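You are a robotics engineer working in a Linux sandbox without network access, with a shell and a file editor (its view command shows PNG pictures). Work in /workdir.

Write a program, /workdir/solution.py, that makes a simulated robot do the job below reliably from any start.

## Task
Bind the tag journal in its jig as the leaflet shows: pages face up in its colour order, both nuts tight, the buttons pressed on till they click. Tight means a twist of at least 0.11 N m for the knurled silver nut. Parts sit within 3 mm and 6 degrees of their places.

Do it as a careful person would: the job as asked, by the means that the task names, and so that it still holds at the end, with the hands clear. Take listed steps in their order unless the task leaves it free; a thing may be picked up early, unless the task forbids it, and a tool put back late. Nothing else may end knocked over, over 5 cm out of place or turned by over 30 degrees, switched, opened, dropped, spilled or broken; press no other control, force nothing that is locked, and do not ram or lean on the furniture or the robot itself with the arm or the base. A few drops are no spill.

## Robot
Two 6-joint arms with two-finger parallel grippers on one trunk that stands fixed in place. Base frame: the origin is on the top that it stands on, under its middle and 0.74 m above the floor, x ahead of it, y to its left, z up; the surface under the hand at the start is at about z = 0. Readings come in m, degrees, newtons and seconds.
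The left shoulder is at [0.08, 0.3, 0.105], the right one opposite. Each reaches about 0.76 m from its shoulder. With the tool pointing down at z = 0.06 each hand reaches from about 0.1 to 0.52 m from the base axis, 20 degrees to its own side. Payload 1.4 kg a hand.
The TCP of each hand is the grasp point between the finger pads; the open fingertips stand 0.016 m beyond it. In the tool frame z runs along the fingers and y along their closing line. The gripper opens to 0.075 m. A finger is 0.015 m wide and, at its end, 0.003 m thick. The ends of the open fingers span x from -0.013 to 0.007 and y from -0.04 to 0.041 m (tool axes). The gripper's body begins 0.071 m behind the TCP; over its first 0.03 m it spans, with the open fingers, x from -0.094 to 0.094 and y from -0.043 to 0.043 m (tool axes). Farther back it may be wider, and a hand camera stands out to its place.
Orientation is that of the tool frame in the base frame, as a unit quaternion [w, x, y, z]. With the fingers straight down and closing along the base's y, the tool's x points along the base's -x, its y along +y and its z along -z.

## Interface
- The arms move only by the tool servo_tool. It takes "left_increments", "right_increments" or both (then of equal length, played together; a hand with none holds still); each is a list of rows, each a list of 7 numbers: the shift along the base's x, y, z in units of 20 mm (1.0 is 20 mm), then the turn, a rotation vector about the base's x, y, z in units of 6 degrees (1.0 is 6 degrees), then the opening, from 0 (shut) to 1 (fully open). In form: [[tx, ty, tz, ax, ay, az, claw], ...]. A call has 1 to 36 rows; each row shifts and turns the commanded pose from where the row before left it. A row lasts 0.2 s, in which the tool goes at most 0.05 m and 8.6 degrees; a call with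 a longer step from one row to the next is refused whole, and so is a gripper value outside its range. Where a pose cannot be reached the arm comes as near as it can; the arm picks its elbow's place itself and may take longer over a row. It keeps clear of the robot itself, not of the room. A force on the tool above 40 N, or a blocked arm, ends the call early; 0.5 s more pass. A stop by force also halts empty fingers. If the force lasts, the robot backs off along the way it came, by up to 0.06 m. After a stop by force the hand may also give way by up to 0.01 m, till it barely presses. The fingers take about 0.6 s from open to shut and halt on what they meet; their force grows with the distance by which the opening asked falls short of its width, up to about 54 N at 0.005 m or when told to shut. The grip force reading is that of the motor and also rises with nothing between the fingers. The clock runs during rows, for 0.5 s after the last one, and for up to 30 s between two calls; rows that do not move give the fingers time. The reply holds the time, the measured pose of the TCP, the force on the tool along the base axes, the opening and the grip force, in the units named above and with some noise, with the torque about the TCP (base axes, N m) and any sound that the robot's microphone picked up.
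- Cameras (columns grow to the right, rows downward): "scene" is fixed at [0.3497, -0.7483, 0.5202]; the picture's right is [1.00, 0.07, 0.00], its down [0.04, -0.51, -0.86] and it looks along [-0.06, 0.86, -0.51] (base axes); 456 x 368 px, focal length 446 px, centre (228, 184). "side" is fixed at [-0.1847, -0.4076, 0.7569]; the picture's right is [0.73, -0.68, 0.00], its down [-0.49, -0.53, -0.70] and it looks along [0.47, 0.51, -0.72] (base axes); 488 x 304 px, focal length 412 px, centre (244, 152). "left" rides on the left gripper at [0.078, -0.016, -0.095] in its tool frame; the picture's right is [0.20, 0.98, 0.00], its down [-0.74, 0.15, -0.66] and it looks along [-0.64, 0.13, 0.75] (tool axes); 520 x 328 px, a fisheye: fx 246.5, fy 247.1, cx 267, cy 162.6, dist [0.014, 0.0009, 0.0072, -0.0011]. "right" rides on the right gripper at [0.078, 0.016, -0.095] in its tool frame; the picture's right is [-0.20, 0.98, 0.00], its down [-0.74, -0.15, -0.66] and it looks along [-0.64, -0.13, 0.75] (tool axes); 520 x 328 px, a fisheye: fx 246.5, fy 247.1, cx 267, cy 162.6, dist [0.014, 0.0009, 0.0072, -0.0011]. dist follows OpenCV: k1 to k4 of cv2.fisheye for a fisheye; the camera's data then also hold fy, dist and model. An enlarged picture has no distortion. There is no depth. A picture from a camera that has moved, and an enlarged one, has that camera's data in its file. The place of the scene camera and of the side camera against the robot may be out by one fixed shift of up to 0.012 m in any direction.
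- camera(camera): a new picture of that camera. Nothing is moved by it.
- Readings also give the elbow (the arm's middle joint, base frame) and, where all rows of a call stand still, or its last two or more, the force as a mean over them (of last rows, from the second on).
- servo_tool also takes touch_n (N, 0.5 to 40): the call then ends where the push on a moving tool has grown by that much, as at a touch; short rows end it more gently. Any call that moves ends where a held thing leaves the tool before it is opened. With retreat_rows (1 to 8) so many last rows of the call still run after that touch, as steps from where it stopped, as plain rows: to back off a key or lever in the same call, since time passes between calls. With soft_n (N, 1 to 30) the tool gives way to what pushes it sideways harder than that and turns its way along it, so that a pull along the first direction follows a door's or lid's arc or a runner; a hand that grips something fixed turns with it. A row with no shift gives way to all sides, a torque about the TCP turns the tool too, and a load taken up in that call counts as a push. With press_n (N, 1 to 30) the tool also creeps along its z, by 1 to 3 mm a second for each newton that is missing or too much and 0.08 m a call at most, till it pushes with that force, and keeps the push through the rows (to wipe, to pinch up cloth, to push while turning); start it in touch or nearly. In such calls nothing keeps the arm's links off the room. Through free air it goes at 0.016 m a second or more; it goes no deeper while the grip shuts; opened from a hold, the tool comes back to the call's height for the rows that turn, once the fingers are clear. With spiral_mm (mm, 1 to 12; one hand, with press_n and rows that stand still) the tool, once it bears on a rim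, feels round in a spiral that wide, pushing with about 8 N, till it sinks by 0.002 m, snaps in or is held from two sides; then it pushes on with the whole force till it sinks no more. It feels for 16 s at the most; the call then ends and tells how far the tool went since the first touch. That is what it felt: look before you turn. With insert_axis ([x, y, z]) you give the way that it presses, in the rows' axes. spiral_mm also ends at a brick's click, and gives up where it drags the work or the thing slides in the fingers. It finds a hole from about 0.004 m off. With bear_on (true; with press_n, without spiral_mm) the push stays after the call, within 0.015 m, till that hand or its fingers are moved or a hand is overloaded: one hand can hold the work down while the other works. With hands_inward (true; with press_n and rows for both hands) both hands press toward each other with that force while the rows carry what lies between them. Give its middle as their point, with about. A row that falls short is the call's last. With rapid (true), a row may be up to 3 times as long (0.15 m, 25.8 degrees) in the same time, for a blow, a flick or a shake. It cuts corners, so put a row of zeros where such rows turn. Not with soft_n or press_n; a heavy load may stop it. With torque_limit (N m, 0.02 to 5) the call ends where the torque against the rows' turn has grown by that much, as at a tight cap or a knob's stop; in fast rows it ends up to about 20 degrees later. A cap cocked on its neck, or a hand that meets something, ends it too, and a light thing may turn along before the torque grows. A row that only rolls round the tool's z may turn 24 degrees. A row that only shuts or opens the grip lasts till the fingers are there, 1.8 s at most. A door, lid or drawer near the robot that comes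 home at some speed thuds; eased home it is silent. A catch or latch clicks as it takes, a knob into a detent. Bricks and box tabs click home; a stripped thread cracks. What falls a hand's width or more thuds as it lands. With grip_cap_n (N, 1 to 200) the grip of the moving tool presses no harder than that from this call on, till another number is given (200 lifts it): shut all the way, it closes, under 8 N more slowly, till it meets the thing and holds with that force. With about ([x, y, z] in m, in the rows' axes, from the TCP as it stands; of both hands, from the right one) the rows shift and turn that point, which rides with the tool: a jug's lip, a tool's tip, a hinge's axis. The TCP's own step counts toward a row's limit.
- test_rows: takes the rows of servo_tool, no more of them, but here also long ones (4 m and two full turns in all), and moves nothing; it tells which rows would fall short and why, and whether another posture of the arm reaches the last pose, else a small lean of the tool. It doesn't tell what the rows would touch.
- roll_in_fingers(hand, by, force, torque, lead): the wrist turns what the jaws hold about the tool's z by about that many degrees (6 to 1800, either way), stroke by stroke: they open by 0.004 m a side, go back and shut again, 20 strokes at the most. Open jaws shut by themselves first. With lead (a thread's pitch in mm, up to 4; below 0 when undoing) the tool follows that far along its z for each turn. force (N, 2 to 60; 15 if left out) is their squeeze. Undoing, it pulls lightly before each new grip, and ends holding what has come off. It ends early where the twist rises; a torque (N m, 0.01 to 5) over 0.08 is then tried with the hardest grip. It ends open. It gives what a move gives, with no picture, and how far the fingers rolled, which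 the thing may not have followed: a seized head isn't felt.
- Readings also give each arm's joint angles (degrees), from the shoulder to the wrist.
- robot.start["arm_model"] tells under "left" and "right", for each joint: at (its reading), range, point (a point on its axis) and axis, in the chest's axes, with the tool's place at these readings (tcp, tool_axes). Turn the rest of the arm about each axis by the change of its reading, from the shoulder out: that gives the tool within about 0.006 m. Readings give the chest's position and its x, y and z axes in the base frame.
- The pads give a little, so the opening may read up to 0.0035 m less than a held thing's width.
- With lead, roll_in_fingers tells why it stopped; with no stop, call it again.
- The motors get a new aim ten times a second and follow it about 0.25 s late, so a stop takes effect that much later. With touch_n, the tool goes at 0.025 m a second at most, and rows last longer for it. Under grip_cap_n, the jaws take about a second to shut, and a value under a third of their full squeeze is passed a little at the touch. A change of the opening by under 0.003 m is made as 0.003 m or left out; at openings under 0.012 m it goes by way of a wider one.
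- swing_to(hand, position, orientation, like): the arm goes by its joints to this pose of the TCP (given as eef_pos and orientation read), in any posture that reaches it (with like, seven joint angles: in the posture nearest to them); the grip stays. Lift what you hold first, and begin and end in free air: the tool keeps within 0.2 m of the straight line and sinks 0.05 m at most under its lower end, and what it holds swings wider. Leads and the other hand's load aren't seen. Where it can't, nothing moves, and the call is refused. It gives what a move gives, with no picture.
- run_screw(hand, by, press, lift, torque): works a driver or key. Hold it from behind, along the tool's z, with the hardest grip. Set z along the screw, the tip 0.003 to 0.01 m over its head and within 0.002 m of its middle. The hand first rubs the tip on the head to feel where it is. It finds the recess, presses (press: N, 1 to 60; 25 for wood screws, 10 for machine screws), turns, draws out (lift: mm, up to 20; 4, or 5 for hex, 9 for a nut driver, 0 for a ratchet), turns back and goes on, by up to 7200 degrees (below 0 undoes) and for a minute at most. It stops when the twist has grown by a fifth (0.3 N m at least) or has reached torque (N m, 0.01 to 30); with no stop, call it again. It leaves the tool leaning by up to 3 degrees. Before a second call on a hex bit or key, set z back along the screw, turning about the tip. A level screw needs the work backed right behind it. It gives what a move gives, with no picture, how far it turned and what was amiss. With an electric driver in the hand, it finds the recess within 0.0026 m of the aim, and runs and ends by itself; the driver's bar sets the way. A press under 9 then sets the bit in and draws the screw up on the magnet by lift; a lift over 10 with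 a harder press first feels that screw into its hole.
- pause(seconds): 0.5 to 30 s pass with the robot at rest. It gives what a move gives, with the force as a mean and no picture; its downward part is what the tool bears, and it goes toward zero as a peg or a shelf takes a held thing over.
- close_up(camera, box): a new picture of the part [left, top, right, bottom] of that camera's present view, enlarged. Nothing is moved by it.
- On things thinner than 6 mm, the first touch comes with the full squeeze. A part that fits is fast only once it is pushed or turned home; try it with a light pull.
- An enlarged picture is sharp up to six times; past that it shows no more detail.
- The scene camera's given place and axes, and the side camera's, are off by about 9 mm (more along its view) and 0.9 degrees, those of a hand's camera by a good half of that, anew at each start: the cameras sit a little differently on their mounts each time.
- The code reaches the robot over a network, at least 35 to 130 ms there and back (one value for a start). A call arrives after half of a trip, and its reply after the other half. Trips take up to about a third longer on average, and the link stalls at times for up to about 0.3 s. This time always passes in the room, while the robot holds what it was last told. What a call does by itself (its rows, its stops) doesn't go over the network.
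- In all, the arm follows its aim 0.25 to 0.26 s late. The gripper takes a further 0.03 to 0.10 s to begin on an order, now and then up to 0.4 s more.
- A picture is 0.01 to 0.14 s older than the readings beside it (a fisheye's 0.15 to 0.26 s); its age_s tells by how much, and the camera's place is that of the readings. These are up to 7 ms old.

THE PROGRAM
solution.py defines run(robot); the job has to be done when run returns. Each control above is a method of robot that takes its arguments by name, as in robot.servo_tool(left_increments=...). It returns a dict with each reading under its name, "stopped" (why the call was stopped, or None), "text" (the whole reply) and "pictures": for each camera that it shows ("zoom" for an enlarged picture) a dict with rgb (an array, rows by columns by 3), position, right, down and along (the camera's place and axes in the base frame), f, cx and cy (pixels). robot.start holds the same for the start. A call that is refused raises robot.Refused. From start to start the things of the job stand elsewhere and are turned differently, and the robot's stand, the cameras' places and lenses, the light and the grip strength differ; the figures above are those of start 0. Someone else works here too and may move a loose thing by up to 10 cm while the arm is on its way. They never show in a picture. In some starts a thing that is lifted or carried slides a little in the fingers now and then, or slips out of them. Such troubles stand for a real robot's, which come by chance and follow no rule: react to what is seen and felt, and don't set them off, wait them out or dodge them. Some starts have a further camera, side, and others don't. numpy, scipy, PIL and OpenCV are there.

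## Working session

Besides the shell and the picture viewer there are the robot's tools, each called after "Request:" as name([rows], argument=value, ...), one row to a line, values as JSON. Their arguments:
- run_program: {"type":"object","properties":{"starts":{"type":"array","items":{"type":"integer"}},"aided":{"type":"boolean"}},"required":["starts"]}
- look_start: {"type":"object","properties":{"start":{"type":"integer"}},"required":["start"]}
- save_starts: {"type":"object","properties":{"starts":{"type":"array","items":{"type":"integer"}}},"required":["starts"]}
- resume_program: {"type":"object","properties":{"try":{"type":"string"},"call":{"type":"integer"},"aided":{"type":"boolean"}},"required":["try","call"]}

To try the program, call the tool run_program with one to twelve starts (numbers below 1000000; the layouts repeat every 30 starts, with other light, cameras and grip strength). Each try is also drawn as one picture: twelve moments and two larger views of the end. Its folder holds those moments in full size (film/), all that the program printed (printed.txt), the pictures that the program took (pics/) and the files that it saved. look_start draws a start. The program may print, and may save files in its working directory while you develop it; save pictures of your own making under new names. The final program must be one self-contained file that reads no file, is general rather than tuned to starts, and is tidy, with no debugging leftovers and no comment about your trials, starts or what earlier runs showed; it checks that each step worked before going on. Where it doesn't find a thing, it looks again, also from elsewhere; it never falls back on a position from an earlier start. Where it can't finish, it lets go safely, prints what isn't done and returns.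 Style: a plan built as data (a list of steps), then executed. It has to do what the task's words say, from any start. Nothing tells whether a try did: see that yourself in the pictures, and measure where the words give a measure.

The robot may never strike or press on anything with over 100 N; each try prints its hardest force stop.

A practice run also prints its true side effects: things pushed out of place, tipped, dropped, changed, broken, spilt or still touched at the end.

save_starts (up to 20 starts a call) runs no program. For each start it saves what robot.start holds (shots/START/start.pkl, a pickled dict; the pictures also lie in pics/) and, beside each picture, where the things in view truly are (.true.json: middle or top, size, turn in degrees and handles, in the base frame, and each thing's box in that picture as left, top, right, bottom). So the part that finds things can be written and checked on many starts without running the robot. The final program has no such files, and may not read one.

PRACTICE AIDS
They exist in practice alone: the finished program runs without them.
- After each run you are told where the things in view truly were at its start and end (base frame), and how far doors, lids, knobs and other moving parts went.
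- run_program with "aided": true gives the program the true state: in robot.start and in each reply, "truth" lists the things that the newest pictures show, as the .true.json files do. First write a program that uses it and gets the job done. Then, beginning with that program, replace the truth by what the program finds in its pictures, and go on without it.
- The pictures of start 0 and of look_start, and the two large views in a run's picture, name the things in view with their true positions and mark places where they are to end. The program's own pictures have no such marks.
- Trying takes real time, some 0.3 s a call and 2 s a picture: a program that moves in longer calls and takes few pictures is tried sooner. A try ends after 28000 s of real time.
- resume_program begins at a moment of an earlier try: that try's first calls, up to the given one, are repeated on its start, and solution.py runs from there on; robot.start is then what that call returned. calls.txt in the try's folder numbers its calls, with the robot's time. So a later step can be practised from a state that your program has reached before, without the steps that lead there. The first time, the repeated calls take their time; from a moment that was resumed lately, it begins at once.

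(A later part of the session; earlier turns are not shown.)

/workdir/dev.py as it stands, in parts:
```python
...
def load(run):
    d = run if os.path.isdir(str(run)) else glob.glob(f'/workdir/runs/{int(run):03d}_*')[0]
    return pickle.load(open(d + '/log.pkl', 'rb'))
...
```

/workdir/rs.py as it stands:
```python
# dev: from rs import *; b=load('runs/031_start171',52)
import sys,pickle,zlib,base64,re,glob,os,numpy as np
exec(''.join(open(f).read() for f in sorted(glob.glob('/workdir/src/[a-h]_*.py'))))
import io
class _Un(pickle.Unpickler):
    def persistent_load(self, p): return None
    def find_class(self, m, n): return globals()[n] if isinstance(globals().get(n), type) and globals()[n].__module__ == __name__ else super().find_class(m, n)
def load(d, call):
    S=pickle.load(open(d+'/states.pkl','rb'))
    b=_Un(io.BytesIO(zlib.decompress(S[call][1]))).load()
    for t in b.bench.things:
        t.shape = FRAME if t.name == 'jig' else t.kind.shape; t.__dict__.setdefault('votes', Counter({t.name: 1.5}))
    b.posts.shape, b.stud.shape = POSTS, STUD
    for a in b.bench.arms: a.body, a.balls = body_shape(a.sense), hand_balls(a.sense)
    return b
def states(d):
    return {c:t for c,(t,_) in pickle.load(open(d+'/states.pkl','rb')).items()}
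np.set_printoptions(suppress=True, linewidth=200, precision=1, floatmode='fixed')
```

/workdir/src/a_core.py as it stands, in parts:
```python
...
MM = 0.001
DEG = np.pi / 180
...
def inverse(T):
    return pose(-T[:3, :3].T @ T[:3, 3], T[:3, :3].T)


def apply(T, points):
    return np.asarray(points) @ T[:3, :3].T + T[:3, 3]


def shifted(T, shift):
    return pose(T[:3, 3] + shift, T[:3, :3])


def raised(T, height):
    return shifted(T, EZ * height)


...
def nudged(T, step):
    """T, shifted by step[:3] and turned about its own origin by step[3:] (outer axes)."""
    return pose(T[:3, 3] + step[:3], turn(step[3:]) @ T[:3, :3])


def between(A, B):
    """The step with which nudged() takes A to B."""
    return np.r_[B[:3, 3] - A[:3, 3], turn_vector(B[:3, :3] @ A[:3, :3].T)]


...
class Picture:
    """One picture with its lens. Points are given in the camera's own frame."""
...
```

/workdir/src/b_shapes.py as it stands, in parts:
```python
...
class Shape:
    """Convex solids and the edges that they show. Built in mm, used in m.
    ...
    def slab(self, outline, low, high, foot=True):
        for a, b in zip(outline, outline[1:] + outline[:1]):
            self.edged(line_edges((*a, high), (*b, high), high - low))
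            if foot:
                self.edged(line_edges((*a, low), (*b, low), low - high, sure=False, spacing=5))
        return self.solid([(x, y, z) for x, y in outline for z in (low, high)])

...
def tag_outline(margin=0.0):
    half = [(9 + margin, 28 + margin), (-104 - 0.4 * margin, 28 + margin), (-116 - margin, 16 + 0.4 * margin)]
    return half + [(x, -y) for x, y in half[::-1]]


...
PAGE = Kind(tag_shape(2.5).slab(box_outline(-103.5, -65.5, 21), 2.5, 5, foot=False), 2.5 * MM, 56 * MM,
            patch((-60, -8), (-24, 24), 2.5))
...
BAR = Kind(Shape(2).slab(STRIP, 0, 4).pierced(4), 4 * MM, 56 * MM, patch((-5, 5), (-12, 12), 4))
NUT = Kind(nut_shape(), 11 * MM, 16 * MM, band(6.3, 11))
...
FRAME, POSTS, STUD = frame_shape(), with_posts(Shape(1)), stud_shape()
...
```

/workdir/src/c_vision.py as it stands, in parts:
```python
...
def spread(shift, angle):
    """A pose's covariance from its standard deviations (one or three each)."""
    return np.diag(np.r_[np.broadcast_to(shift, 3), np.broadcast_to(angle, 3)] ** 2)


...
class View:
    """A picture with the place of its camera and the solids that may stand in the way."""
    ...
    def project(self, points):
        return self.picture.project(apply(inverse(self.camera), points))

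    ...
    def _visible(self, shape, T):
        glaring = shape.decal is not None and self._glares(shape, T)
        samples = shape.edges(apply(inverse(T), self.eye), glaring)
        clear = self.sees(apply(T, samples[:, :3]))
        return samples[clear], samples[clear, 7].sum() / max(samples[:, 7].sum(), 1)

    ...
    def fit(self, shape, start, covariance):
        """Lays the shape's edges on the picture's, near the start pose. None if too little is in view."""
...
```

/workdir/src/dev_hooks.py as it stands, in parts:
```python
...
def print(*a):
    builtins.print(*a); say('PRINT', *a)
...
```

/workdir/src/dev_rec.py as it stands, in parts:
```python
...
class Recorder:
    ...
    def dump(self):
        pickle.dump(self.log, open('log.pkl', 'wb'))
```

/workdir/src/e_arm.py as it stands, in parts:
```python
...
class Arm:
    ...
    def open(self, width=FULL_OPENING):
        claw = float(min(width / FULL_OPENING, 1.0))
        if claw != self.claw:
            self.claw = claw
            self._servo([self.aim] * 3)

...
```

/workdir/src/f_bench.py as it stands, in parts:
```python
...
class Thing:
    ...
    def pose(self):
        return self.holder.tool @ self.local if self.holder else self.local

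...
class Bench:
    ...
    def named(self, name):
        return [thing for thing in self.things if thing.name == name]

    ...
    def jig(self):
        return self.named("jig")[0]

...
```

```bash
cd /workdir && python - <<'E'
import json,glob,cv2,numpy as np
d='runs/047_start303/pics/'
for n in (564,566,568,570,578,580,582,584,591,593,595,597,604,606,608,610,617,623):
    j=json.load(open(d+f'{n}_zoom.json')); print(n,j['position'],j['along'])
t=[cv2.resize(cv2.imread(d+f'{n}_zoom.png'),(520,520)) for n in (562,570,584,591,597,610)]
cv2.imwrite('pics/m.png',np.vstack([np.hstack(t[:3]),np.hstack(t[3:])]))
E
grep -n "NUT\b\|POST_HEIGHT\|THREAD_FOOT" src/b_shapes.py src/a_core.py | cut -c1-200; sed -n 200,250p src/f_bench.py; wc -l src/dev_*.py; cat state.py | head -30 | cut -c1-200
```

```text
564 [0.2965, -0.0121, 0.1957] [0.3323, -0.5314, -0.7792]
566 [0.2907, -0.0034, 0.1923] [0.3307, -0.5307, -0.7804]
568 [0.2914, -0.0028, 0.1891] [0.328, -0.5278, -0.7835]
570 [0.2915, -0.0029, 0.1889] [0.3274, -0.5283, -0.7834]
578 [0.2997, -0.0095, 0.1985] [0.3234, -0.5266, -0.7862]
580 [0.2908, -0.0022, 0.1949] [0.3254, -0.5315, -0.782]
582 [0.2908, -0.001, 0.1907] [0.3268, -0.5384, -0.7767]
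584 [0.2904, 0.0005, 0.1864] [0.3265, -0.5499, -0.7687]
591 [0.2978, -0.0048, 0.1941] [0.3242, -0.5586, -0.7634]
593 [0.2886, 0.0111, 0.1859] [0.3539, -0.6131, -0.7063]
595 [0.289, 0.0129, 0.1794] [0.349, -0.6319, -0.692]
597 [0.2874, 0.0147, 0.177] [0.3506, -0.6375, -0.6861]
604 [0.292, 0.0087, 0.1842] [0.3544, -0.6432, -0.6787]
606 [0.2852, 0.0168, 0.1822] [0.36, -0.6483, -0.6709]
608 [0.2835, 0.0163, 0.1781] [0.3569, -0.6509, -0.67]
610 [0.2833, 0.0169, 0.1746] [0.363, -0.6535, -0.6642]
617 [0.2928, 0.0093, 0.1838] [0.3577, -0.6583, -0.6624]
623 [0.2838, 0.0206, 0.1719] [0.3672, -0.6685, -0.6467]
src/b_shapes.py:113:POST_Y, POST_RADIUS, THREAD_FOOT, POST_HEIGHT, HOLE_RADIUS = 18, 2.5, 40, 50, 2.9
src/b_shapes.py:134:        shape.rod(0, y, POST_RADIUS, 1, POST_HEIGHT - 2).edged(ring_edges(0, y, POST_HEIGHT, 1.3))
src/b_shapes.py:215:NUT = Kind(nut_shape(), 11 * MM, 16 * MM, band(6.3, 11))
src/b_shapes.py:220:REVERSIBLE = (SPACER, BAR, NUT)
src/b_shapes.py:221:FAMILIES = ([JIG], [PAGE], [COVER], [SPACER, BAR], [NUT, SMALL_BUTTON, LARGE_BUTTON])      # kinds that look alike
src/b_shapes.py:248:    "nut": Part(NUT, 2, [(ANY_HUE, (0, 0.4), (0.15, 1))]),
        levels = [JIG_TOP] if thing.name == "jig" else [TABLE_TOP, BOARD_TOP] + [STAND_TOP] * (not thing.round)
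        residuals = [np.r_[level - thing.pose[2, 3], np.cross(thing.pose[:3, 2], EZ)[:2]] for level in levels]
        surprises = np.array([self.belief.surprise(slopes, residual, noise) for residual in residuals])
        thing.levelled = surprises.min() < 12 and np.sum(surprises < surprises.min() + 12) == 1
        if thing.levelled:
            self.belief.learn(slopes, residuals[surprises.argmin()], noise)

    def _unsink(self, thing):
        """Brings a thing up that seems to reach into the table, or into the board that its middle is over."""
        for level in (TABLE_TOP, BOARD_TOP):
            foot, below = min(thing.corners, key=lambda corner: corner[2]), thing.middle * (1, 1, 0)
            over_board = any(BOARD.distance(apply(inverse(jig.pose), below)) < -6 * MM for jig in self.named("jig"))
            if foot[2] < level - MM and (over_board or level == TABLE_TOP):
                slopes = [(thing, carried(foot - thing.pose[:3, 3])[2:3])]
                self.belief.amend(slopes, level - foot[2:], np.eye(1) * (0.5 * MM) ** 2)

    def look(self, arm):
        """A wide picture, from which the fingers and the flat things near by are measured again."""
        picture = arm.picture()
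        if arm.claw == 1:
            self.observe(arm, picture, self.fingers[arm], least=0.8, share=0.35)
        for thing in self.things:
            if thing.loose and not thing.round and np.linalg.norm(thing.middle - picture.read[:3, 3]) < 0.33:
                self.observe(arm, picture, thing, least=0.8, share=0.6)
        return picture

    def check(self, arm, thing, least=FAIR_MATCH):
        """Looks closely at a thing and tells whether it is there; follows it if it has moved a little."""
        return bool(self.observe(arm, self.zoom(arm, thing.corners, margin=14), thing, MOVED, least))


# ---------------------------------------------------------------- searching

# Places from which an arm looks round: x, y to its own side, heading of the camera's side, lean.
FIRST_LOOKS = [(0.30, 0.24, 90, 0), (0.30, 0.11, 90, 0), (0.27, -0.01, 90, 10), (0.17, 0.13, 170, 0),
               (0.30, 0.37, 90, 0)]
FURTHER_LOOKS = [(0.30, 0.42, 180, 0), (0.28, 0.52, 270, 0), (0.40, 0.52, 210, 12), (0.40, 0.40, 240, 12),
                 (0.40, 0.28, 60, -12), (0.40, 0.16, 60, -12), (0.40, 0.08, 120, 12), (0.24, 0.22, 180, 0),
                 (0.08, 0.16, 60, 0), (0.08, 0.16, 120, 0), (0.24, 0.52, 210, 0), (0.08, 0.52, 150, -12),
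                 (0.08, 0.52, 330, 0)]
LOOK_HEIGHT = 0.12


def lookout(arm, x, y, heading, lean):
    return pose((x, y * arm.sense, LOOK_HEIGHT), hand_down(heading * DEG * arm.sense, lean * DEG))


def tipped(guesses, *angles):
    """The guesses, tipped about their middles by each of the angles and to all sides."""
    return [(kind, swung(apply(T, kind.shape.middle), (x, y, 0)) @ T) for kind, T in guesses for angle in angles
            for x, y in ring(0, 0, angle * DEG, 1 + round(11 * abs(np.sin(angle * DEG)) ** 0.5))]
  99 src/dev_hooks.py
  31 src/dev_rec.py
 130 total
#!/usr/bin/env python
# state.py RUNDIR [call [steps]]: lists the snapshots, or writes src/state.py
import sys,pickle,base64
S=pickle.load(open(sys.argv[1]+'/states.pkl','rb'))
if len(sys.argv)<3: print({k:v[0][1].replace('thread the ','').replace(' on the posts','') for k,v in S.items()})
else:
    tag,data=S[int(sys.argv[2])]
    open('src/state.py','w').write(f"\nSTATE_CALL = {sys.argv[2]}\nSTATE_STEP = {tag[0]}\nSTATE_END = {tag[0]+int(sys.argv[3]) if len(sys.argv)>3 else 99}\nSTATE = {base64.b64encode(data)!r}\n")
```

View /workdir/pics/m.png

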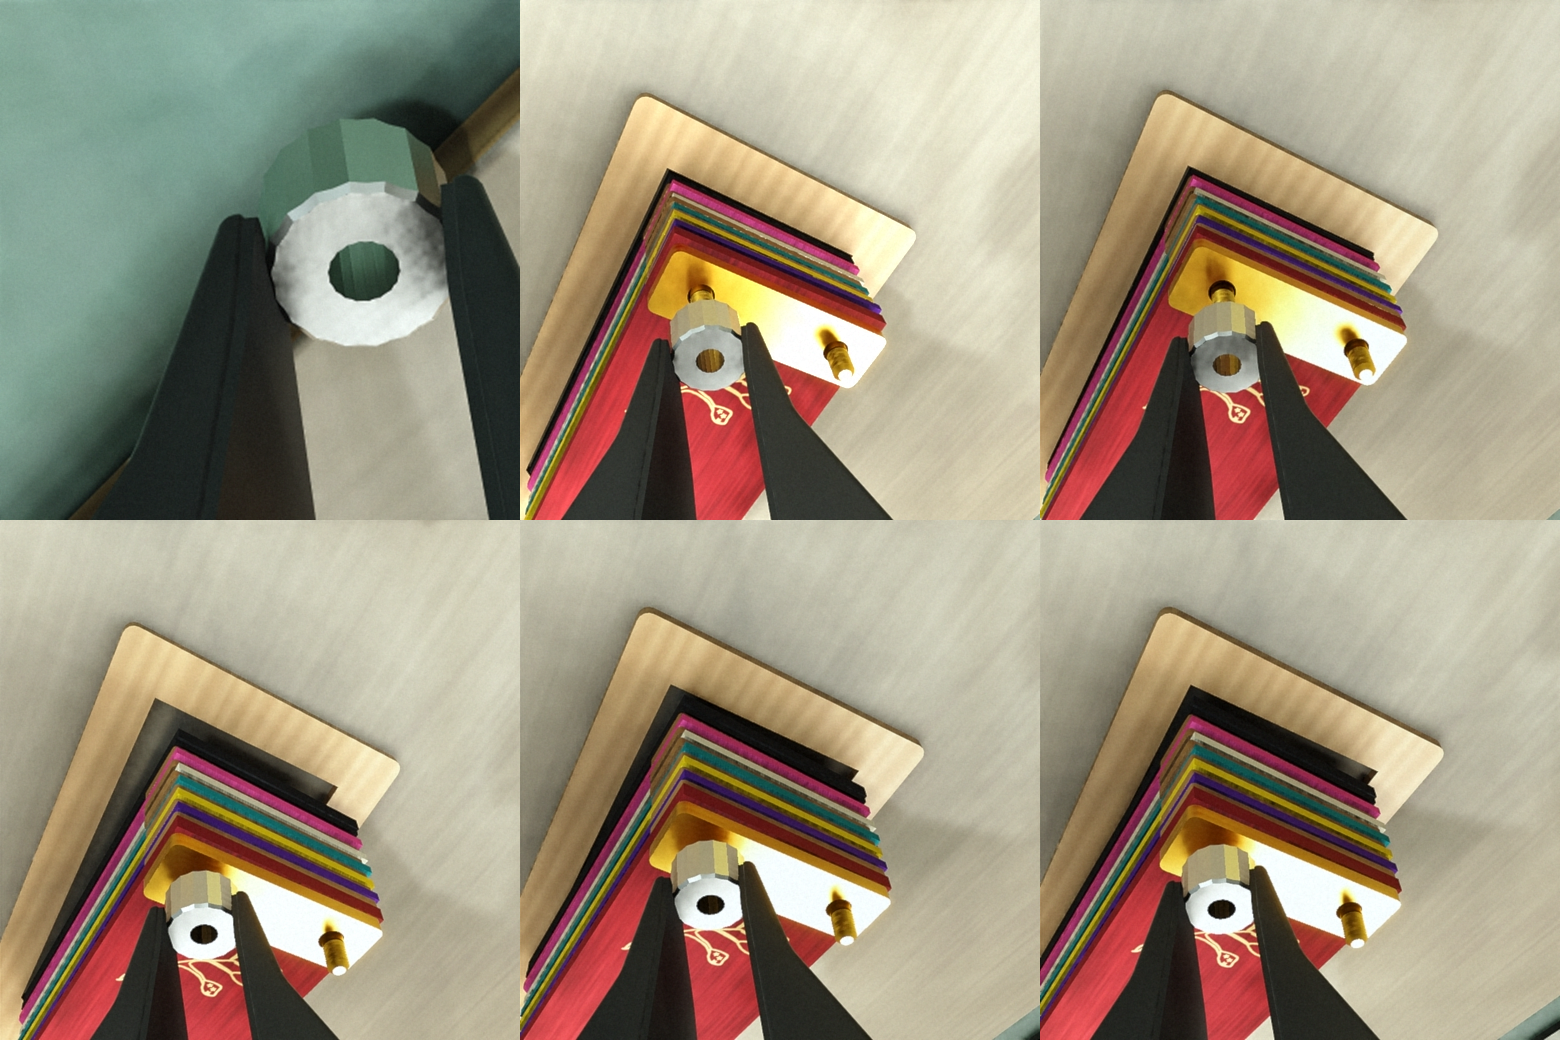

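```bash
cd /workdir && cut -c1-220 src/dev_hooks.py; cut -c1-200 src/dev_rec.py; ls runs/046_start280; cat tr.py | cut -c1-200
```

```text
# dev only: tracing by wrapping
import traceback, builtins
np.set_printoptions(suppress=True, linewidth=200, precision=1, floatmode='fixed')
DEV = dict(rec=None, fits=[], lines=[], last=None, sur=[])
def say(*a):
    DEV['lines'].append(f"[{len(DEV['rec'].log)-1}] " + ' '.join(map(str, a)))
def print(*a):
    builtins.print(*a); say('PRINT', *a)
def mmdeg(s): return np.asarray(s) / np.repeat([MM, DEG], 3)
def wrap(cls, name, after=None, before=None):
    if not hasattr(cls, name): return
    f = getattr(cls, name)
    def g(self, *a, **k):
        pre = before(self, *a, **k) if before else None
        try: r = f(self, *a, **k)
        except Trouble as e:
            say('TROUBLE in', name, e); raise
        if after: after(self, r, pre, *a, **k)
        return r
    setattr(cls, name, g)
def _fit(v, s, pre, shape, start, cov):
    DEV['fits'].append(s)
    if s is not None and (v.picture.dist is None or s.quality > .7):
        sm, _ = v._visible(shape, s.pose)
        DEV['rec'].note(px=v.project(apply(s.pose, sm[:, :3])).astype(np.float16), sure=sm[:, 7] > 0, q=s.quality)
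wrap(View, 'fit', _fit)
def _sur(b, r, pre, slopes, res, noise):
    if len(res) == 6: DEV['sur'].append(round(r))
wrap(Belief, 'surprise', _sur)
TRUE = {'spacer': 'spacer', 'nut': 'nut', 'red cover': 'red front', 'brass bar': 'brass'}
def true_of(thing, reply=None):
    r = reply or DEV['rec'].log[-1][2]; key = TRUE.get(thing.name, thing.name.replace(' page', ' tag'))
    c = [t for t in r.get('truth', []) if key in t['name']]
    if not c: return ''
    t = min(c, key=lambda t: np.linalg.norm(t['centre'] - thing.middle))
    return f"T{np.round((t['centre'] - thing.middle) / MM).astype(int).tolist()} y{t['yaw']:.0f} t{t['tilt']:.0f}".replace(', ', ',')
def _pre(b, arm, picture, thing, *a, **k):
    DEV['fits'], DEV['sur'] = [], []; return thing.pose
def _obs(b, r, pre, arm, picture, thing, *a, **k):
    F = [s for s in DEV['fits'] if s]
    if r is not None or picture.dist is None:
        s = max(F, key=lambda s: s.quality) if F else None
        say('   obs' if picture.dist is None else '     wide', arm.side[0], thing.name, r, *(('q' + '/'.join(f'{s.quality*100:.0f}' for s in F), f'sh{s.share:.2f} chi' + '/'.join(map(str, DEV['sur'])), mmdeg(between(pre,
wrap(Bench, 'observe', _obs, _pre)
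def _id(b, r, pre, arm, attempts):
    DEV['rec'].log[-1][2]['camera'] = arm.geometry.camera; DEV['rec'].log[-1][2]['guess'] = attempts[0][0][0][1]
    say('  identify', b.bench.things[-1].name if r else None, attempts[0][0][0][1][:3, 3] / MM, sorted([round(float(n['q']), 2) for n in DEV['rec'].log[-1][2].get('notes', [])])[::-1][:3], true_of(b.bench.things[-1]) if 
wrap(Scout, '_identify', _id)
def _servo(a, r, pre, path, **k):
    extra = [l[:90] for l in a.reply['text'].split('\n') if not l.startswith(('left_', 'right_', 'chest', 'time_s', 'left joints allow', 'right joints allow', 'truth'))]
    say('   servo', a.side[0], len(path), *k.values(), 'tool', a.tool[:3, 3] / MM, 'lag', between(a.aim, a.geometry.read)[:3] / MM, 'F', np.round(a.reply.get(a.side + '_mean force', a.reading('force'))).astype(int), 'Mz'
wrap(Arm, '_servo', _servo)
wrap(Planner, 'way', lambda p, r, pre, thing, *a: say(' WAY', thing.name, thing.middle / MM, thing.pose[:3, 2] * 57, r.arm.side, 'cost', round(r.cost), 'z', r.start[:3, 2] * 57, 'x', r.start[:2, 0], 'op', round(r.opening
wrap(Arm, 'clears_body', lambda a, r, pre, goal: DEV['rec'].log[-1][0] == 'test_rows' and say(' TEST', r, round(a._room(goal) / MM), DEV['rec'].log[-1][2]['text'][:130]))
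wrap(Binder, '_sinks', lambda b, r, pre, arm, goal: say(' SINKS', arm.held.name, r, 'from', pre, 'to', between(goal, arm.tool)[:3] / MM), lambda b, arm, goal: between(goal, arm.tool)[:3] / MM)
wrap(Binder, '_confirm', lambda b, r, pre, arm, thing, pins, seat: say(' SEATED', thing.name, mmdeg(between(pins.pose @ seat, thing.pose))))
wrap(Binder, 'achieves', lambda b, r, pre, step: r and step in PLAN and snapshot(b, (1 + [id(s) for s in PLAN].index(id(step)), step.title)), lambda b, step: say('STEP', step.title))
wrap(Bench, '_unsink', lambda b, r, pre, thing: np.linalg.norm(thing.middle - pre) > 1e-5 and say('   UNSINK', thing.name, pre / MM, thing.middle / MM, true_of(thing)), lambda b, thing: thing.middle)
_find = Scout.find
def _find2(self, name):
    try: return _find(self, name)
    except Trouble as e:
        DEV['failed'] = DEV.get('failed', 0) + 1
        if DEV['failed'] > 1: raise RuntimeError(f'DEV ABORT {e}')
        raise
Scout.find = _find2
def dev_run(robot, body):
    rec = DEV['rec'] = Recorder(robot, jpeg=True); t0 = time.process_time()
    try: body(rec)
    except Exception: print(traceback.format_exc()[-700:])
    finally:
        say('cpu', round(time.process_time() - t0)); rec.dump(); open('trace.txt', 'w').write('\n'.join(DEV['lines']) + '\n')
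import sys, types, io, base64, zlib
def _module():
    sys.modules.setdefault(__name__, types.ModuleType(__name__)).__dict__.update(globals())
class _Pk(pickle.Pickler):
    def persistent_id(self, o): return 'robot' if isinstance(o, Recorder) else None
class _Un(pickle.Unpickler):
    def persistent_load(self, p): return DEV['rec']
    def find_class(self, m, n): return globals()[n] if isinstance(globals().get(n), type) and globals()[n].__module__ == __name__ else super().find_class(m, n)
def snapshot(b, tag=''):
    _module(); f = io.BytesIO()
    for arm in b.bench.arms: arm.reply = {k: v for k, v in arm.reply.items() if k != 'pictures'}; arm.lens.rgb = None
    _Pk(f).dump(b); n = len(DEV['rec'].log) - 1 + DEV.get('base', 0)
    DEV.setdefault('states', {})[n] = (tag, zlib.compress(f.getvalue())); pickle.dump(DEV['states'], open('states.pkl', 'wb'))
    say('STATE', n, tag)
def restore():
    DEV['base'] = STATE_CALL
    b = _Un(io.BytesIO(zlib.decompress(base64.b64decode(STATE)))).load()
    for t in b.bench.things:
        t.shape = FRAME if t.name == 'jig' else t.kind.shape; t.__dict__.setdefault('votes', Counter({t.name: 1.5}))
    b.posts.shape, b.stud.shape = POSTS, STUD
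    return b
_run = run
def _resume(robot):
    b = restore(); undone = list(itertools.dropwhile(b.achieves, PLAN[STATE_STEP:STATE_END]))
    b.achieves(LAST_STEP); print('undone', [s.title for s in undone])
def run(robot): dev_run(robot, _resume if 'STATE' in globals() else _run)

import pickle, time
class Recorder:
    def __init__(self, robot, jpeg=False):
        self._r = robot; self.start = robot.start; self.Refused = robot.Refused
        self.jpeg = jpeg
        self.log = [('start', {}, self._pack(robot.start))]
    def _pack(self, r):
        out = {k: v for k, v in r.items() if k != 'pictures'}
        out['pictures'] = {}
        for k, p in r.get('pictures', {}).items():
            q = {a: b for a, b in p.items() if a != 'rgb'}
            im = np.ascontiguousarray(np.asarray(p['rgb'])[..., ::-1])
            q['png'] = (cv2.imencode('.jpg', im, [cv2.IMWRITE_JPEG_QUALITY, 96, cv2.IMWRITE_JPEG_SAMPLING_FACTOR, cv2.IMWRITE_JPEG_SAMPLING_FACTOR_444]) if self.jpeg else cv2.imencode('.png', im))[1].
            out['pictures'][k] = q
        return out
    def __getattr__(self, name):
        f = getattr(self._r, name)
        def call(**kw):
            try:
                t0 = time.time(); r = f(**kw); r['wall'] = time.time() - t0
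            except self.Refused as e:
                self.log.append((name, kw, {'refused': str(e), 'pictures': {}}))
                raise
            self.log.append((name, kw, self._pack(r)))
            return r
        return call
    def note(self, **kw):
        self.log[-1][2].setdefault('notes', []).append(kw)
    def dump(self):
        pickle.dump(self.log, open('log.pkl', 'wb'))
calls.txt
film
film.png
log.pkl
pics
printed.txt
solution.py
states.pkl
trace.txt
#!/usr/bin/env python
# tr.py RUN[:start] [lo..hi] [-g regex] [-w width]: a run's trace (default: digest)
import sys,glob,re
a=sys.argv[1:]; r,*s=a[0].split(':'); W=int(a[a.index('-w')+1]) if '-w' in a else 175
for d in sorted(glob.glob(f"runs/{int(r):03d}_start{s[0] if s else '*'}"),key=lambda d:int(d.split('start')[1])):
    try: L=open(d+'/trace.txt').read().split('\n')
    except OSError: print(d,'no trace'); continue
    L=[re.sub(r' +',' ',l).replace('[ ','[') for l in L]
    rng=[t for t in a[1:] if re.fullmatch(r'\d+\.\.\d+',t)]
    if rng or '-g' in a:
        g=a[a.index('-g')+1] if '-g' in a else r'^(?!.* wide )'
        if not s: print('==',d)
        for l in L:
            m=re.match(r'\[(\d+)\]',l)
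            if m and (not rng or any(int(t.split('..')[0])<=int(m[1])<=int(t.split('..')[1]) for t in rng)) and re.search(g,l): print(l[:W])
    else:
        c=lambda g:sum(bool(re.search(g,l)) for l in L); steps=[l for l in L if ' STEP ' in l]
        print(f"== {d[5:]} calls {L[-2]} survey {steps[1].split()[0] if len(steps)>1 else '-'} idNone {c('identify None')} miss {c('SINKS.*False')} rests {c('REST')} obsFalse {c('obs .*False')} heard 
        last=None
        for l in L:
            t=l.split(' ',1)[-1]
            if ('PRINT' in l or 'Error' in l) and t!=last and 'is bound' not in l: print('   ',l[:W].replace('PRINT ','')); last=t
            m=re.search(r'identify.*T\[(.*)\]',l)
            if m and max(abs(int(v)) for v in m[1].split(','))>25: print('    FALSE?',l[:W])
```

```bash
cd /workdir && python - <<'E'
import glob,re,numpy as np
rows=[]
for d in sorted(glob.glob('runs/0[3-4]*_start*/trace.txt')):
    L=[re.sub(r' +',' ',l).replace('[ ','[') for l in open(d).read().split('\n')]
    for i,l in enumerate(L):
        if 'SINKS nut' in l:
            to=[float(v) for v in re.search(r'to \[(.*?)\]',l)[1].split()]
            fr=[float(v) for v in re.search(r'from \[(.*?)\]',l)[1].split()]
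            S=[]
            j=i-1
            while 'servo' in L[j] or not L[j].startswith('['):
                if 'servo' in L[j]: S.append(L[j])
                j-=1
            F=[int(re.search(r'F \[(.*?)\]',s)[1].split()[2]) for s in S[::-1]]
            rows.append((d[5:-10],'True' in l,fr,to,F,[l for l in L[j:i] if 'heard' in l or 'snap' in l or 'click' in l]))
print(len(rows),sum(r[1] for r in rows))
ok=np.array([r[3][2] for r in rows if r[1]]); print('true z',np.percentile(ok,[0,5,25,50,75,95,100]))
for r in rows:
    if not r[1]: print(r[0],r[2],r[3],r[4],len(r[5]))
print('shallowest true')
for r in sorted([r for r in rows if r[1]],key=lambda r:-r[3][2])[:6]+[r for r in rows if r[1]][-8:]: print(r[0],r[2],r[3],r[4],len(r[5]))
print(sum(bool(r[5]) for r in rows), np.percentile([r[4][-1] for r in rows if r[1]],[0,25,50,75,90,100]))
E
./tr.py 46:280 -g 'nut|STEP set|STEP run' -w 150 | sed -n '/STEP set on the first/,/STEP run/p' | tail -16
```

```text
184 178
true z [-7.8   -6.3   -5.575 -4.9   -4.2   -3.7   -3.6  ]
031_start152 [0.0, -0.1, 1.7] [-0.8, 0.1, -4.9] [1, 2, 3, 8] 0
031_start152 [-1.0, 1.4, 3.3] [-1.2, 1.8, -3.6] [0, 1, 4, 5, 6, 8, 9] 0
038_start227 [-0.6, -0.6, 3.1] [-0.5, 0.2, -2.5] [0, 2, 8, 11] 0
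042_start251 [-0.5, -0.8, 3.7] [0.6, 1.2, -1.7] [-1, 0, 7, 9] 0
042_start265 [0.8, -0.7, 4.0] [-0.7, -0.4, -2.1] [1, 6, 10, 12] 0
044_start257 [0.1, -0.7, 3.2] [-1.0, 1.3, -2.3] [1, 2, 6, 9, 13] 0
shallowest true
030_start138 [0.7, -1.2, 3.7] [-0.3, -0.5, -3.6] [1, 1, 2] 0
031_start144 [0.4, 0.1, 2.9] [-0.1, 0.0, -3.6] [0, 1] 0
034_start195 [-1.4, 0.6, 3.4] [-0.5, -0.0, -3.6] [2, 1] 0
042_start265 [-0.2, -0.3, 3.8] [-0.8, -0.2, -3.6] [1, 4, 2] 0
031_start151 [0.3, -0.7, 3.1] [-0.0, 0.1, -3.7] [1, 2, 1] 0
034_start171 [0.1, 0.0, 3.2] [-0.1, 0.0, -3.7] [-1, 1, 1] 0
046_start291 [-0.1, -0.5, 3.1] [0.3, -0.1, -4.1] [2, 0, 2] 0
046_start291 [-0.3, -0.4, 2.1] [-0.9, -0.1, -5.4] [1, 0, 2] 0
046_start301 [0.4, 0.2, 3.3] [-0.5, -0.2, -5.7] [1, 2, 2, 4] 0
046_start301 [-0.3, 0.3, 3.0] [0.1, -0.9, -4.9] [0, 1, 1, 1] 0
046_start317 [-0.5, -0.3, 2.8] [0.2, -0.6, -4.6] [1, 3, -1] 0
046_start317 [-0.4, 0.5, 2.8] [-0.2, 0.4, -4.1] [2, 2, 2] 0
046_start321 [0.2, 1.3, 3.9] [-0.4, -0.6, -4.0] [1, 2, 2] 0
046_start321 [-0.1, 0.5, 3.8] [-0.1, -0.2, -4.7] [0, 0, 1] 0
0 [-3.  1.  1.  2.  3.  7.]
[533] STEP set on the first nut
[533] WAY nut [263.2 -406.9 15.0] [-0.5 0.2 57.0] right cost 6 z [0.5 -0.2 -57.0] x [0.4 0.9] op 34 
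[538] obs r nut True q81/84/87 sh1.00 chi1/2/0 [1.5 2.2 1.3 1.7 -1.2 0.3] at [263.5 -406.5 8.9] L T[8,1,1] y-125 t0
[540] obs r nut True q97 sh1.00 chi4 [0.4 0.9 -0.3 0.7 -0.4 0.1] at [263.7 -406.3 8.8] L T[8,0,1] y-125 t0
[542] obs r nut True q98 sh1.00 chi3 [0.5 -0.1 1.4 1.4 -0.3 0.2] at [263.7 -406.4 8.9] L T[8,0,1] y-125 t0
[546] obs r nut True q90 sh0.85 chi1 [0.3 -0.3 0.4 1.4 -0.3 -0.0] at [0.8 -0.8 18.4] T[8,0,-1] y-125 t0
[548] obs r nut True q91 sh0.86 chi0 [-0.0 0.0 0.1 1.2 0.7 -0.0] at [0.8 -0.8 18.4] T[12,0,0] y-65 t0
[550] obs r nut True q93 sh0.83 chi0 [-0.0 0.0 0.1 0.9 1.0 0.0] at [0.7 -0.8 18.4] T[11,-1,1] y-65 t0
[552] obs r nut True q96 sh0.83 chi0 [-0.0 -0.0 -0.1 0.9 1.0 -0.0] at [0.7 -0.8 18.4] T[11,0,1] y-65 t0
[554] obs r nut True q90 sh0.83 chi0 [0.0 -0.1 -0.1 0.9 0.9 -0.0] at [0.7 -0.8 18.3] T[11,0,0] y-65 t0
[558] SINKS nut True from [-0.8 -0.0 2.9] to [0.0 0.4 -5.9]
[561] obs r nut True q99 sh1.00 chi1 [0.8 0.0 0.7 1.3 1.3 -0.0] at [319.2 -66.2 56.7] T[11,0,1] y-66 t0
[561] SEATED nut [0.5 -0.1 0.3 0.2 0.2 -0.0]
[561] STATE 561 (16, 'set on the first nut')
[561] STEP run the first nut down
```

```bash
cd /workdir && cut -c1-200 replay2.py | head -30; ls shots | tr '\n' ' ' | cut -c1-300; echo; python - <<'E'
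import json,glob
f=glob.glob('shots/3/pics/*scene*.true.json')+glob.glob('shots/3/*scene*.true.json'); print(f)
j=json.load(open(f[0])); j=j if isinstance(j,list) else j.get('things',j)
print([ {k:v for k,v in t.items() if k!='box'} for t in j if 'back' in t['name'] or 'jig' in t['name'] or 'brass' in t['name']])
E
grep -n "^class Picture" -A22 src/c_vision.py | cut -c1-170; grep -n "def fit" -A6 src/c_vision.py | cut -c1-170; grep -n "^JIG_TOP\|JIG_TOP =\|^PAGE =\|^SPACER =\|^COVER =\|^BAR =\|^Sighting" src/[a-c]*.py | cut -c1-170;  grep -n "^def spread" -A4 src/[a-d]*.py
```

```text
# replay.py RUNDIR: replays a run's own solution.py offline and records every accepted fit's quality / weakest direction
import sys,pickle,glob,cv2,os,numpy as np
LIM=int(sys.argv[2]) if len(sys.argv)>2 else 1e9
d=os.path.abspath(sys.argv[1]); L=pickle.load(open(d+'/log.pkl','rb')); src=open(d+'/solution.py').read()
src=src[:src.index('import pickle, time\nclass Recorder')]
files=sorted([f for f in glob.glob(d+'/pics/*.png') if not os.path.basename(f).startswith('000')],key=lambda f:int(os.path.basename(f).split('_')[0]))
class R:
    class Refused(Exception): pass
    i=0; k=0
    start=L[0][2]
    def __getattr__(s,name):
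        def call(**kw):
            R.i+=1; n,k,r=L[R.i]; assert n==name and R.i<=LIM,(R.i,n,name)
            r=dict(r); r['pictures']={a:dict(p) for a,p in r['pictures'].items()}
            for p in r['pictures'].values(): p['rgb']=cv2.imread(files[R.k])[...,::-1].copy(); R.k+=1
            return r
        return call
for k,p in R.start['pictures'].items(): p['rgb']=cv2.imread(f'{d}/pics/000_{k}.png')[...,::-1].copy()
G={'FITS':[],'__name__':'sol'}; exec(src,G); OUT=[]; obs=G['Bench'].observe
def observe(b,arm,picture,thing,*a,**k):
    G['FITS'].clear(); f=sys._getframe(1); who=f.f_code.co_name
    if who=='check': who=f.f_back.f_code.co_name
    r=obs(b,arm,picture,thing,*a,**k)
    if r and thing.name in G['PARTS'] and thing.loose and not thing.round:
        v=b.view(arm,picture,thing); c=v.colour(G['apply'](thing.pose,thing.kind.face))
        if c is not None: OUT.append((R.i,who,thing.name,id(thing),c,np.linalg.norm(thing.middle-v.eye)))
    return r
G['Bench'].observe=observe
try: G['run'](R())
except Exception as e: print('diverged',repr(e))
0 1 10 11 12 13 14 15 16 17 18 19 2 20 21 22 23 24 25 26 27 28 29 3 4 5 6 7 8 9 

['shots/3/pics/000_scene.true.json']
[{'name': 'brass binding bar', 'centre': [0.233, -0.28, 0.019], 'size': [0.016, 0.056, 0.004], 'yaw': -90.0, 'tilt': 0, 'foot_top_z': [0.017, 0.021]}]
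134:    def fit(self, shape, start, covariance):
135-        """Lays the shape's edges on the picture's, near the start pose. None if too little is in view."""
136-        samples, share = self._visible(shape, start)
137-        if samples[:, 7].sum() < 12:
138-            return None
139-        T, reach = self._search(samples, start, covariance)
140-        prior = np.linalg.inv(covariance + 1e-14 * np.eye(6))
src/b_shapes.py:210:PAGE = Kind(tag_shape(2.5).slab(box_outline(-103.5, -65.5, 21), 2.5, 5, foot=False), 2.5 * MM, 56 * MM,
src/b_shapes.py:212:COVER = Kind(tag_shape(4), 4 * MM, 56 * MM, patch((-100, -8), (-24, 24), 4))
src/b_shapes.py:213:SPACER = Kind(Shape(2).slab(STRIP, 0, 3).pierced(3), 3 * MM, 56 * MM, patch((-5, 5), (-12, 12), 3))
src/b_shapes.py:214:BAR = Kind(Shape(2).slab(STRIP, 0, 4).pierced(4), 4 * MM, 56 * MM, patch((-5, 5), (-12, 12), 4))
src/c_vision.py:54:Sighting = namedtuple("Sighting", "pose information pull quality share")
src/c_vision.py:27:def spread(shift, angle):
src/c_vision.py-28-    """A pose's covariance from its standard deviations (one or three each)."""
src/c_vision.py-29-    return np.diag(np.r_[np.broadcast_to(shift, 3), np.broadcast_to(angle, 3)] ** 2)
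src/c_vision.py-30-
src/c_vision.py-31-
```

```bash
cd /workdir && sed -n '/^class Picture/,/^class View/p' src/[a-c]*.py | grep -n "def \|self.read\|self.rgb" | cut -c1-160; grep -n "class View" -A8 src/c_vision.py | cut -c1-160
cat > off74.py <<'E'
from rs import *
import json
ds=[d for d in sorted(glob.glob('runs/0[34]*_start*')) if int(d.split('start')[1])%30==3 and os.path.exists(d+'/states.pkl')]
print(ds)
d=ds[-1]; c=[c for c,t in states(d).items() if t[1].startswith('thread the brass')][0]
b=load(d,c); B=b.bench; jig=B.jig; print(jig.pose[:3,3]/MM,b.pile/MM)
bar=B.named('brass bar')[0]; rel=inverse(jig.pose)@bar.pose; print(rel[:3,3]/MM)
def pic(n):
    j=json.load(open(f'runs/047_start303/pics/{n}_zoom.json')); j['rgb']=cv2.imread(f'runs/047_start303/pics/{n}_zoom.png')[...,::-1].copy(); return Picture(j)
p=pic(564); v=View(p,p.read,[]); best=None; rng=np.random.default_rng(0)
for k in range(60):
    T0=shifted(jig.pose,rng.normal(size=3)*(8,8,4)*MM)
    s=v.fit(jig.shape,T0,spread(6*MM,4*DEG))
    if s and s.share>.05 and (best is None or s.quality*s.share**.3>best.quality*best.share**.3): best=s
print(best.quality,best.share,between(jig.pose,best.pose)/np.repeat([MM,DEG],3))
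pickle.dump((best.pose,rel),open('j303.pkl','wb'))
im=p.rgb.copy()
for sh,T in((jig.shape,best.pose),(bar.shape,best.pose@rel)):
    sm,_=v._visible(sh,T)
    for x,y in v.project(apply(T,sm[:,:3])): cv2.circle(im,(int(x),int(y)),1,(0,255,0),-1)
cv2.imwrite('pics/m.png',im[...,::-1])
E
python off74.py
```

```text
4:    def __init__(self, data):
5:        self.rgb = np.asarray(data["rgb"])
6:        self.size = np.array(self.rgb.shape[1::-1])
11:        self.read = pose(data["position"], Rotation.from_matrix(axes).as_matrix())
14:    def toned(self):
15:        return toned(self.rgb)
18:    def field(self):
21:    def _bent(self, angle):
24:    def project(self, points):
31:    def shows(self, pixels, margin=2):
43:    def __init__(self, model, chest):
53:    def forward(self, joints):
65:    def joints_for(self, T):
73:        def angle(axis, a, b):
92:    def unrolled(self, T, margin):
98:    def slack(self, T):
106:def box_outline(back, front, half_width):
110:def block(xs, ys, zs):
114:def ring(x, y, radius, count=24):
119:def line_edges(a, b, drop=0.0, sure=True, spacing=2.5):
128:def ring_edges(x, y, z, radius, drop=0.0, sure=True, sense=1):
140:    def __init__(self, symmetry, decal=None, least_contrast=0):
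146:    def edged(self, samples):
150:    def solid(self, corners):
156:    def slab(self, outline, low, high, foot=True):
163:    def rod(self, x, y, radius, low, high, sure=True):
167:    def pierced(self, thickness):
173:    def middle(self):
176:    def sidelong(self, eye):
181:    def edges(self, eye, glaring):
197:    def hides(self, points, eye, margin):
208:    def distance(self, points):
219:def tag_outline(margin=0.0):
224:def tag_shape(thickness):
228:def frame_shape():
233:def with_posts(shape):
239:def stud_shape():
244:def nut_shape():
252:def button_shape(radius, least_contrast):
264:def fingers_shape(opening):
268:        def at(x, out, z):
280:def body_shape(sense):
286:def hand_balls(sense):
292:def patch(xs, ys, z):
296:def band(radius, z):
303:    def __init__(self, shape, height, width, face):
307:    def family(self):
357:def looks_like(name, rgb):
367:def sampled(image, pixels):
373:def toned(rgb):
378:def edge_field(image, faint=5.0):
385:def doubled(normals):
389:def spread(shift, angle):
394:def deepened(covariance, sight, share):
399:def carried(offset):
406:def rotated(rotation):
410:def support(matched, normals, weights):
57:class View:
58-    """A picture with the place of its camera and the solids that may stand in the way."""
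59-
60-    def __init__(self, picture, camera, blockers):
61-        self.picture, self.camera, self.blockers = picture, camera, blockers
62-        self.eye = camera[:3, 3]
63-
64-    def project(self, points):
65-        return self.picture.project(apply(inverse(self.camera), points))
['runs/031_start153', 'runs/033_start183']Traceback (most recent call last):
  File "/workdir/off74.py", line 5, in <module>
    d=ds[-1]; c=[c for c,t in states(d).items() if t[1].startswith('thread the brass')][0]
                ~~~~~~~~~~~~~~~~~~~~~~~~~~~~~~~~~~~~~~~~~~~~~~~~~~~~~~~~~~~~~~~~~~~~~~~^^^
IndexError: list index out of range
```

View /workdir/pics/m.png

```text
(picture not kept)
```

```bash
cd /workdir && sed -i 's/d=ds\[-1\]/d=ds[0]/' off74.py && python off74.py
```

```text
['runs/031_start153', 'runs/033_start183']
[341.9 -64.4  12.6] 40.99999999999999
[ 0.0 -0.1 37.0]
0.7840454923153847 0.601063829787234 [ 9.2  1.2  1.1 -2.6  1.6 -1.7]
```

```bash
cd /workdir && cat > off75.py <<'E'
from rs import *
import json
J,rel=pickle.load(open('j303.pkl','rb')); D=np.repeat([MM,DEG],3)
def pic(n):
    j=json.load(open(f'runs/047_start303/pics/{n}_zoom.json')); j['rgb']=cv2.imread(f'runs/047_start303/pics/{n}_zoom.png')[...,::-1].copy(); return Picture(j)
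rng=np.random.default_rng(0); tiles=[]
def bestfit(v,sh,T,sd,ad,n):
    S=[v.fit(sh,nudged(T,np.r_[rng.normal(size=3)*sd*MM,0,0,0]),spread(2.5*MM,ad*DEG)) for _ in range(n)]
    return max((s for s in S if s),key=lambda s:s.quality)
for n in (564,570,578,584,591,593,597,610):
    p=pic(n); stack=(Shape(1).slab(tag_outline(),0,37),J) if 0 else None
    v=View(p,p.read,[(PAGE.shape,raised(J,h*MM)) for h in range(0,36,5)])
    s=bestfit(v,FRAME,J,2,1.5,6); J=s.pose
    v=View(p,p.read,[]); up=(0,0,0) if n<590 else (0,0,4)
    b=bestfit(v,BAR.shape,shifted(J@rel,np.array(up)*MM),np.array([4,4,4]),3,25)
    nu=bestfit(v,NUT.shape,b.pose@pose((0,.018,.011 if n>590 else .016)),np.array([4,4,3]),6,25)
    r=inverse(b.pose)@nu.pose
    print(n,'jig q%.2f'%s.quality,'bar q%.2f'%b.quality,between(rel,inverse(J)@b.pose)/D,'nut q%.2f'%nu.quality,r[:3,3]/MM+(0,0,37),r[:2,2]*57)
    im=p.rgb.copy()
    for sh,T in((FRAME,J),(BAR.shape,b.pose),(NUT.shape,nu.pose)):
        sm,_=v._visible(sh,T)
        for x,y in v.project(apply(T,sm[:,:3])): cv2.circle(im,(int(x),int(y)),1,(0,255,0),-1)
    tiles.append(cv2.resize(im,(390,390)))
cv2.imwrite('pics/m.png',np.vstack([np.hstack(tiles[:4]),np.hstack(tiles[4:])])[...,::-1])
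E
python off75.py
```

```text
564 jig q0.98 bar q0.91 [-2.6  0.3 -0.7  0.7 -2.5  0.2] nut q0.87 [-10.3  11.9  58.9] [-3.1  1.6]
570 jig q0.99 bar q0.78 [-2.6 -0.6 -2.1 -0.9 -0.4  0.6] nut q0.91 [-2.1 17.1 52.2] [-2.6 -1.8]
578 jig q0.98 bar q0.90 [-1.0 -0.3 -1.6 -0.4 -0.2 -0.3] nut q0.88 [-8.0  9.1 61.9] [-8.4  0.1]
584 jig q0.99 bar q0.84 [-0.4 -0.6 -1.1 -0.2  0.4 -0.3] nut q0.85 [-2.1 17.2 53.3] [-6.2 -0.4]
591 jig q0.98 bar q0.65 [-5.9 -4.7 15.7  0.4 -7.0 -0.4] nut q0.88 [ 1.0 16.4 45.5] [-2.3 -2.8]
593 jig q0.95 bar q0.63 [-1.5 -2.6 11.5 -1.3 -1.9 -0.6] nut q0.88 [ 1.7 18.1 47.2] [-3.5 -1.3]
597 jig q0.97 bar q0.69 [-0.7  0.7  8.0 -1.7 -2.1 -0.8] nut q0.89 [-0.5 15.7 43.9] [-1.4 -1.8]
610 jig q0.96 bar q0.66 [ 0.9  3.8 10.5 -0.1 -1.6 -1.6] nut q0.86 [-1.6 15.0 42.4] [-0.2 -0.9]
```

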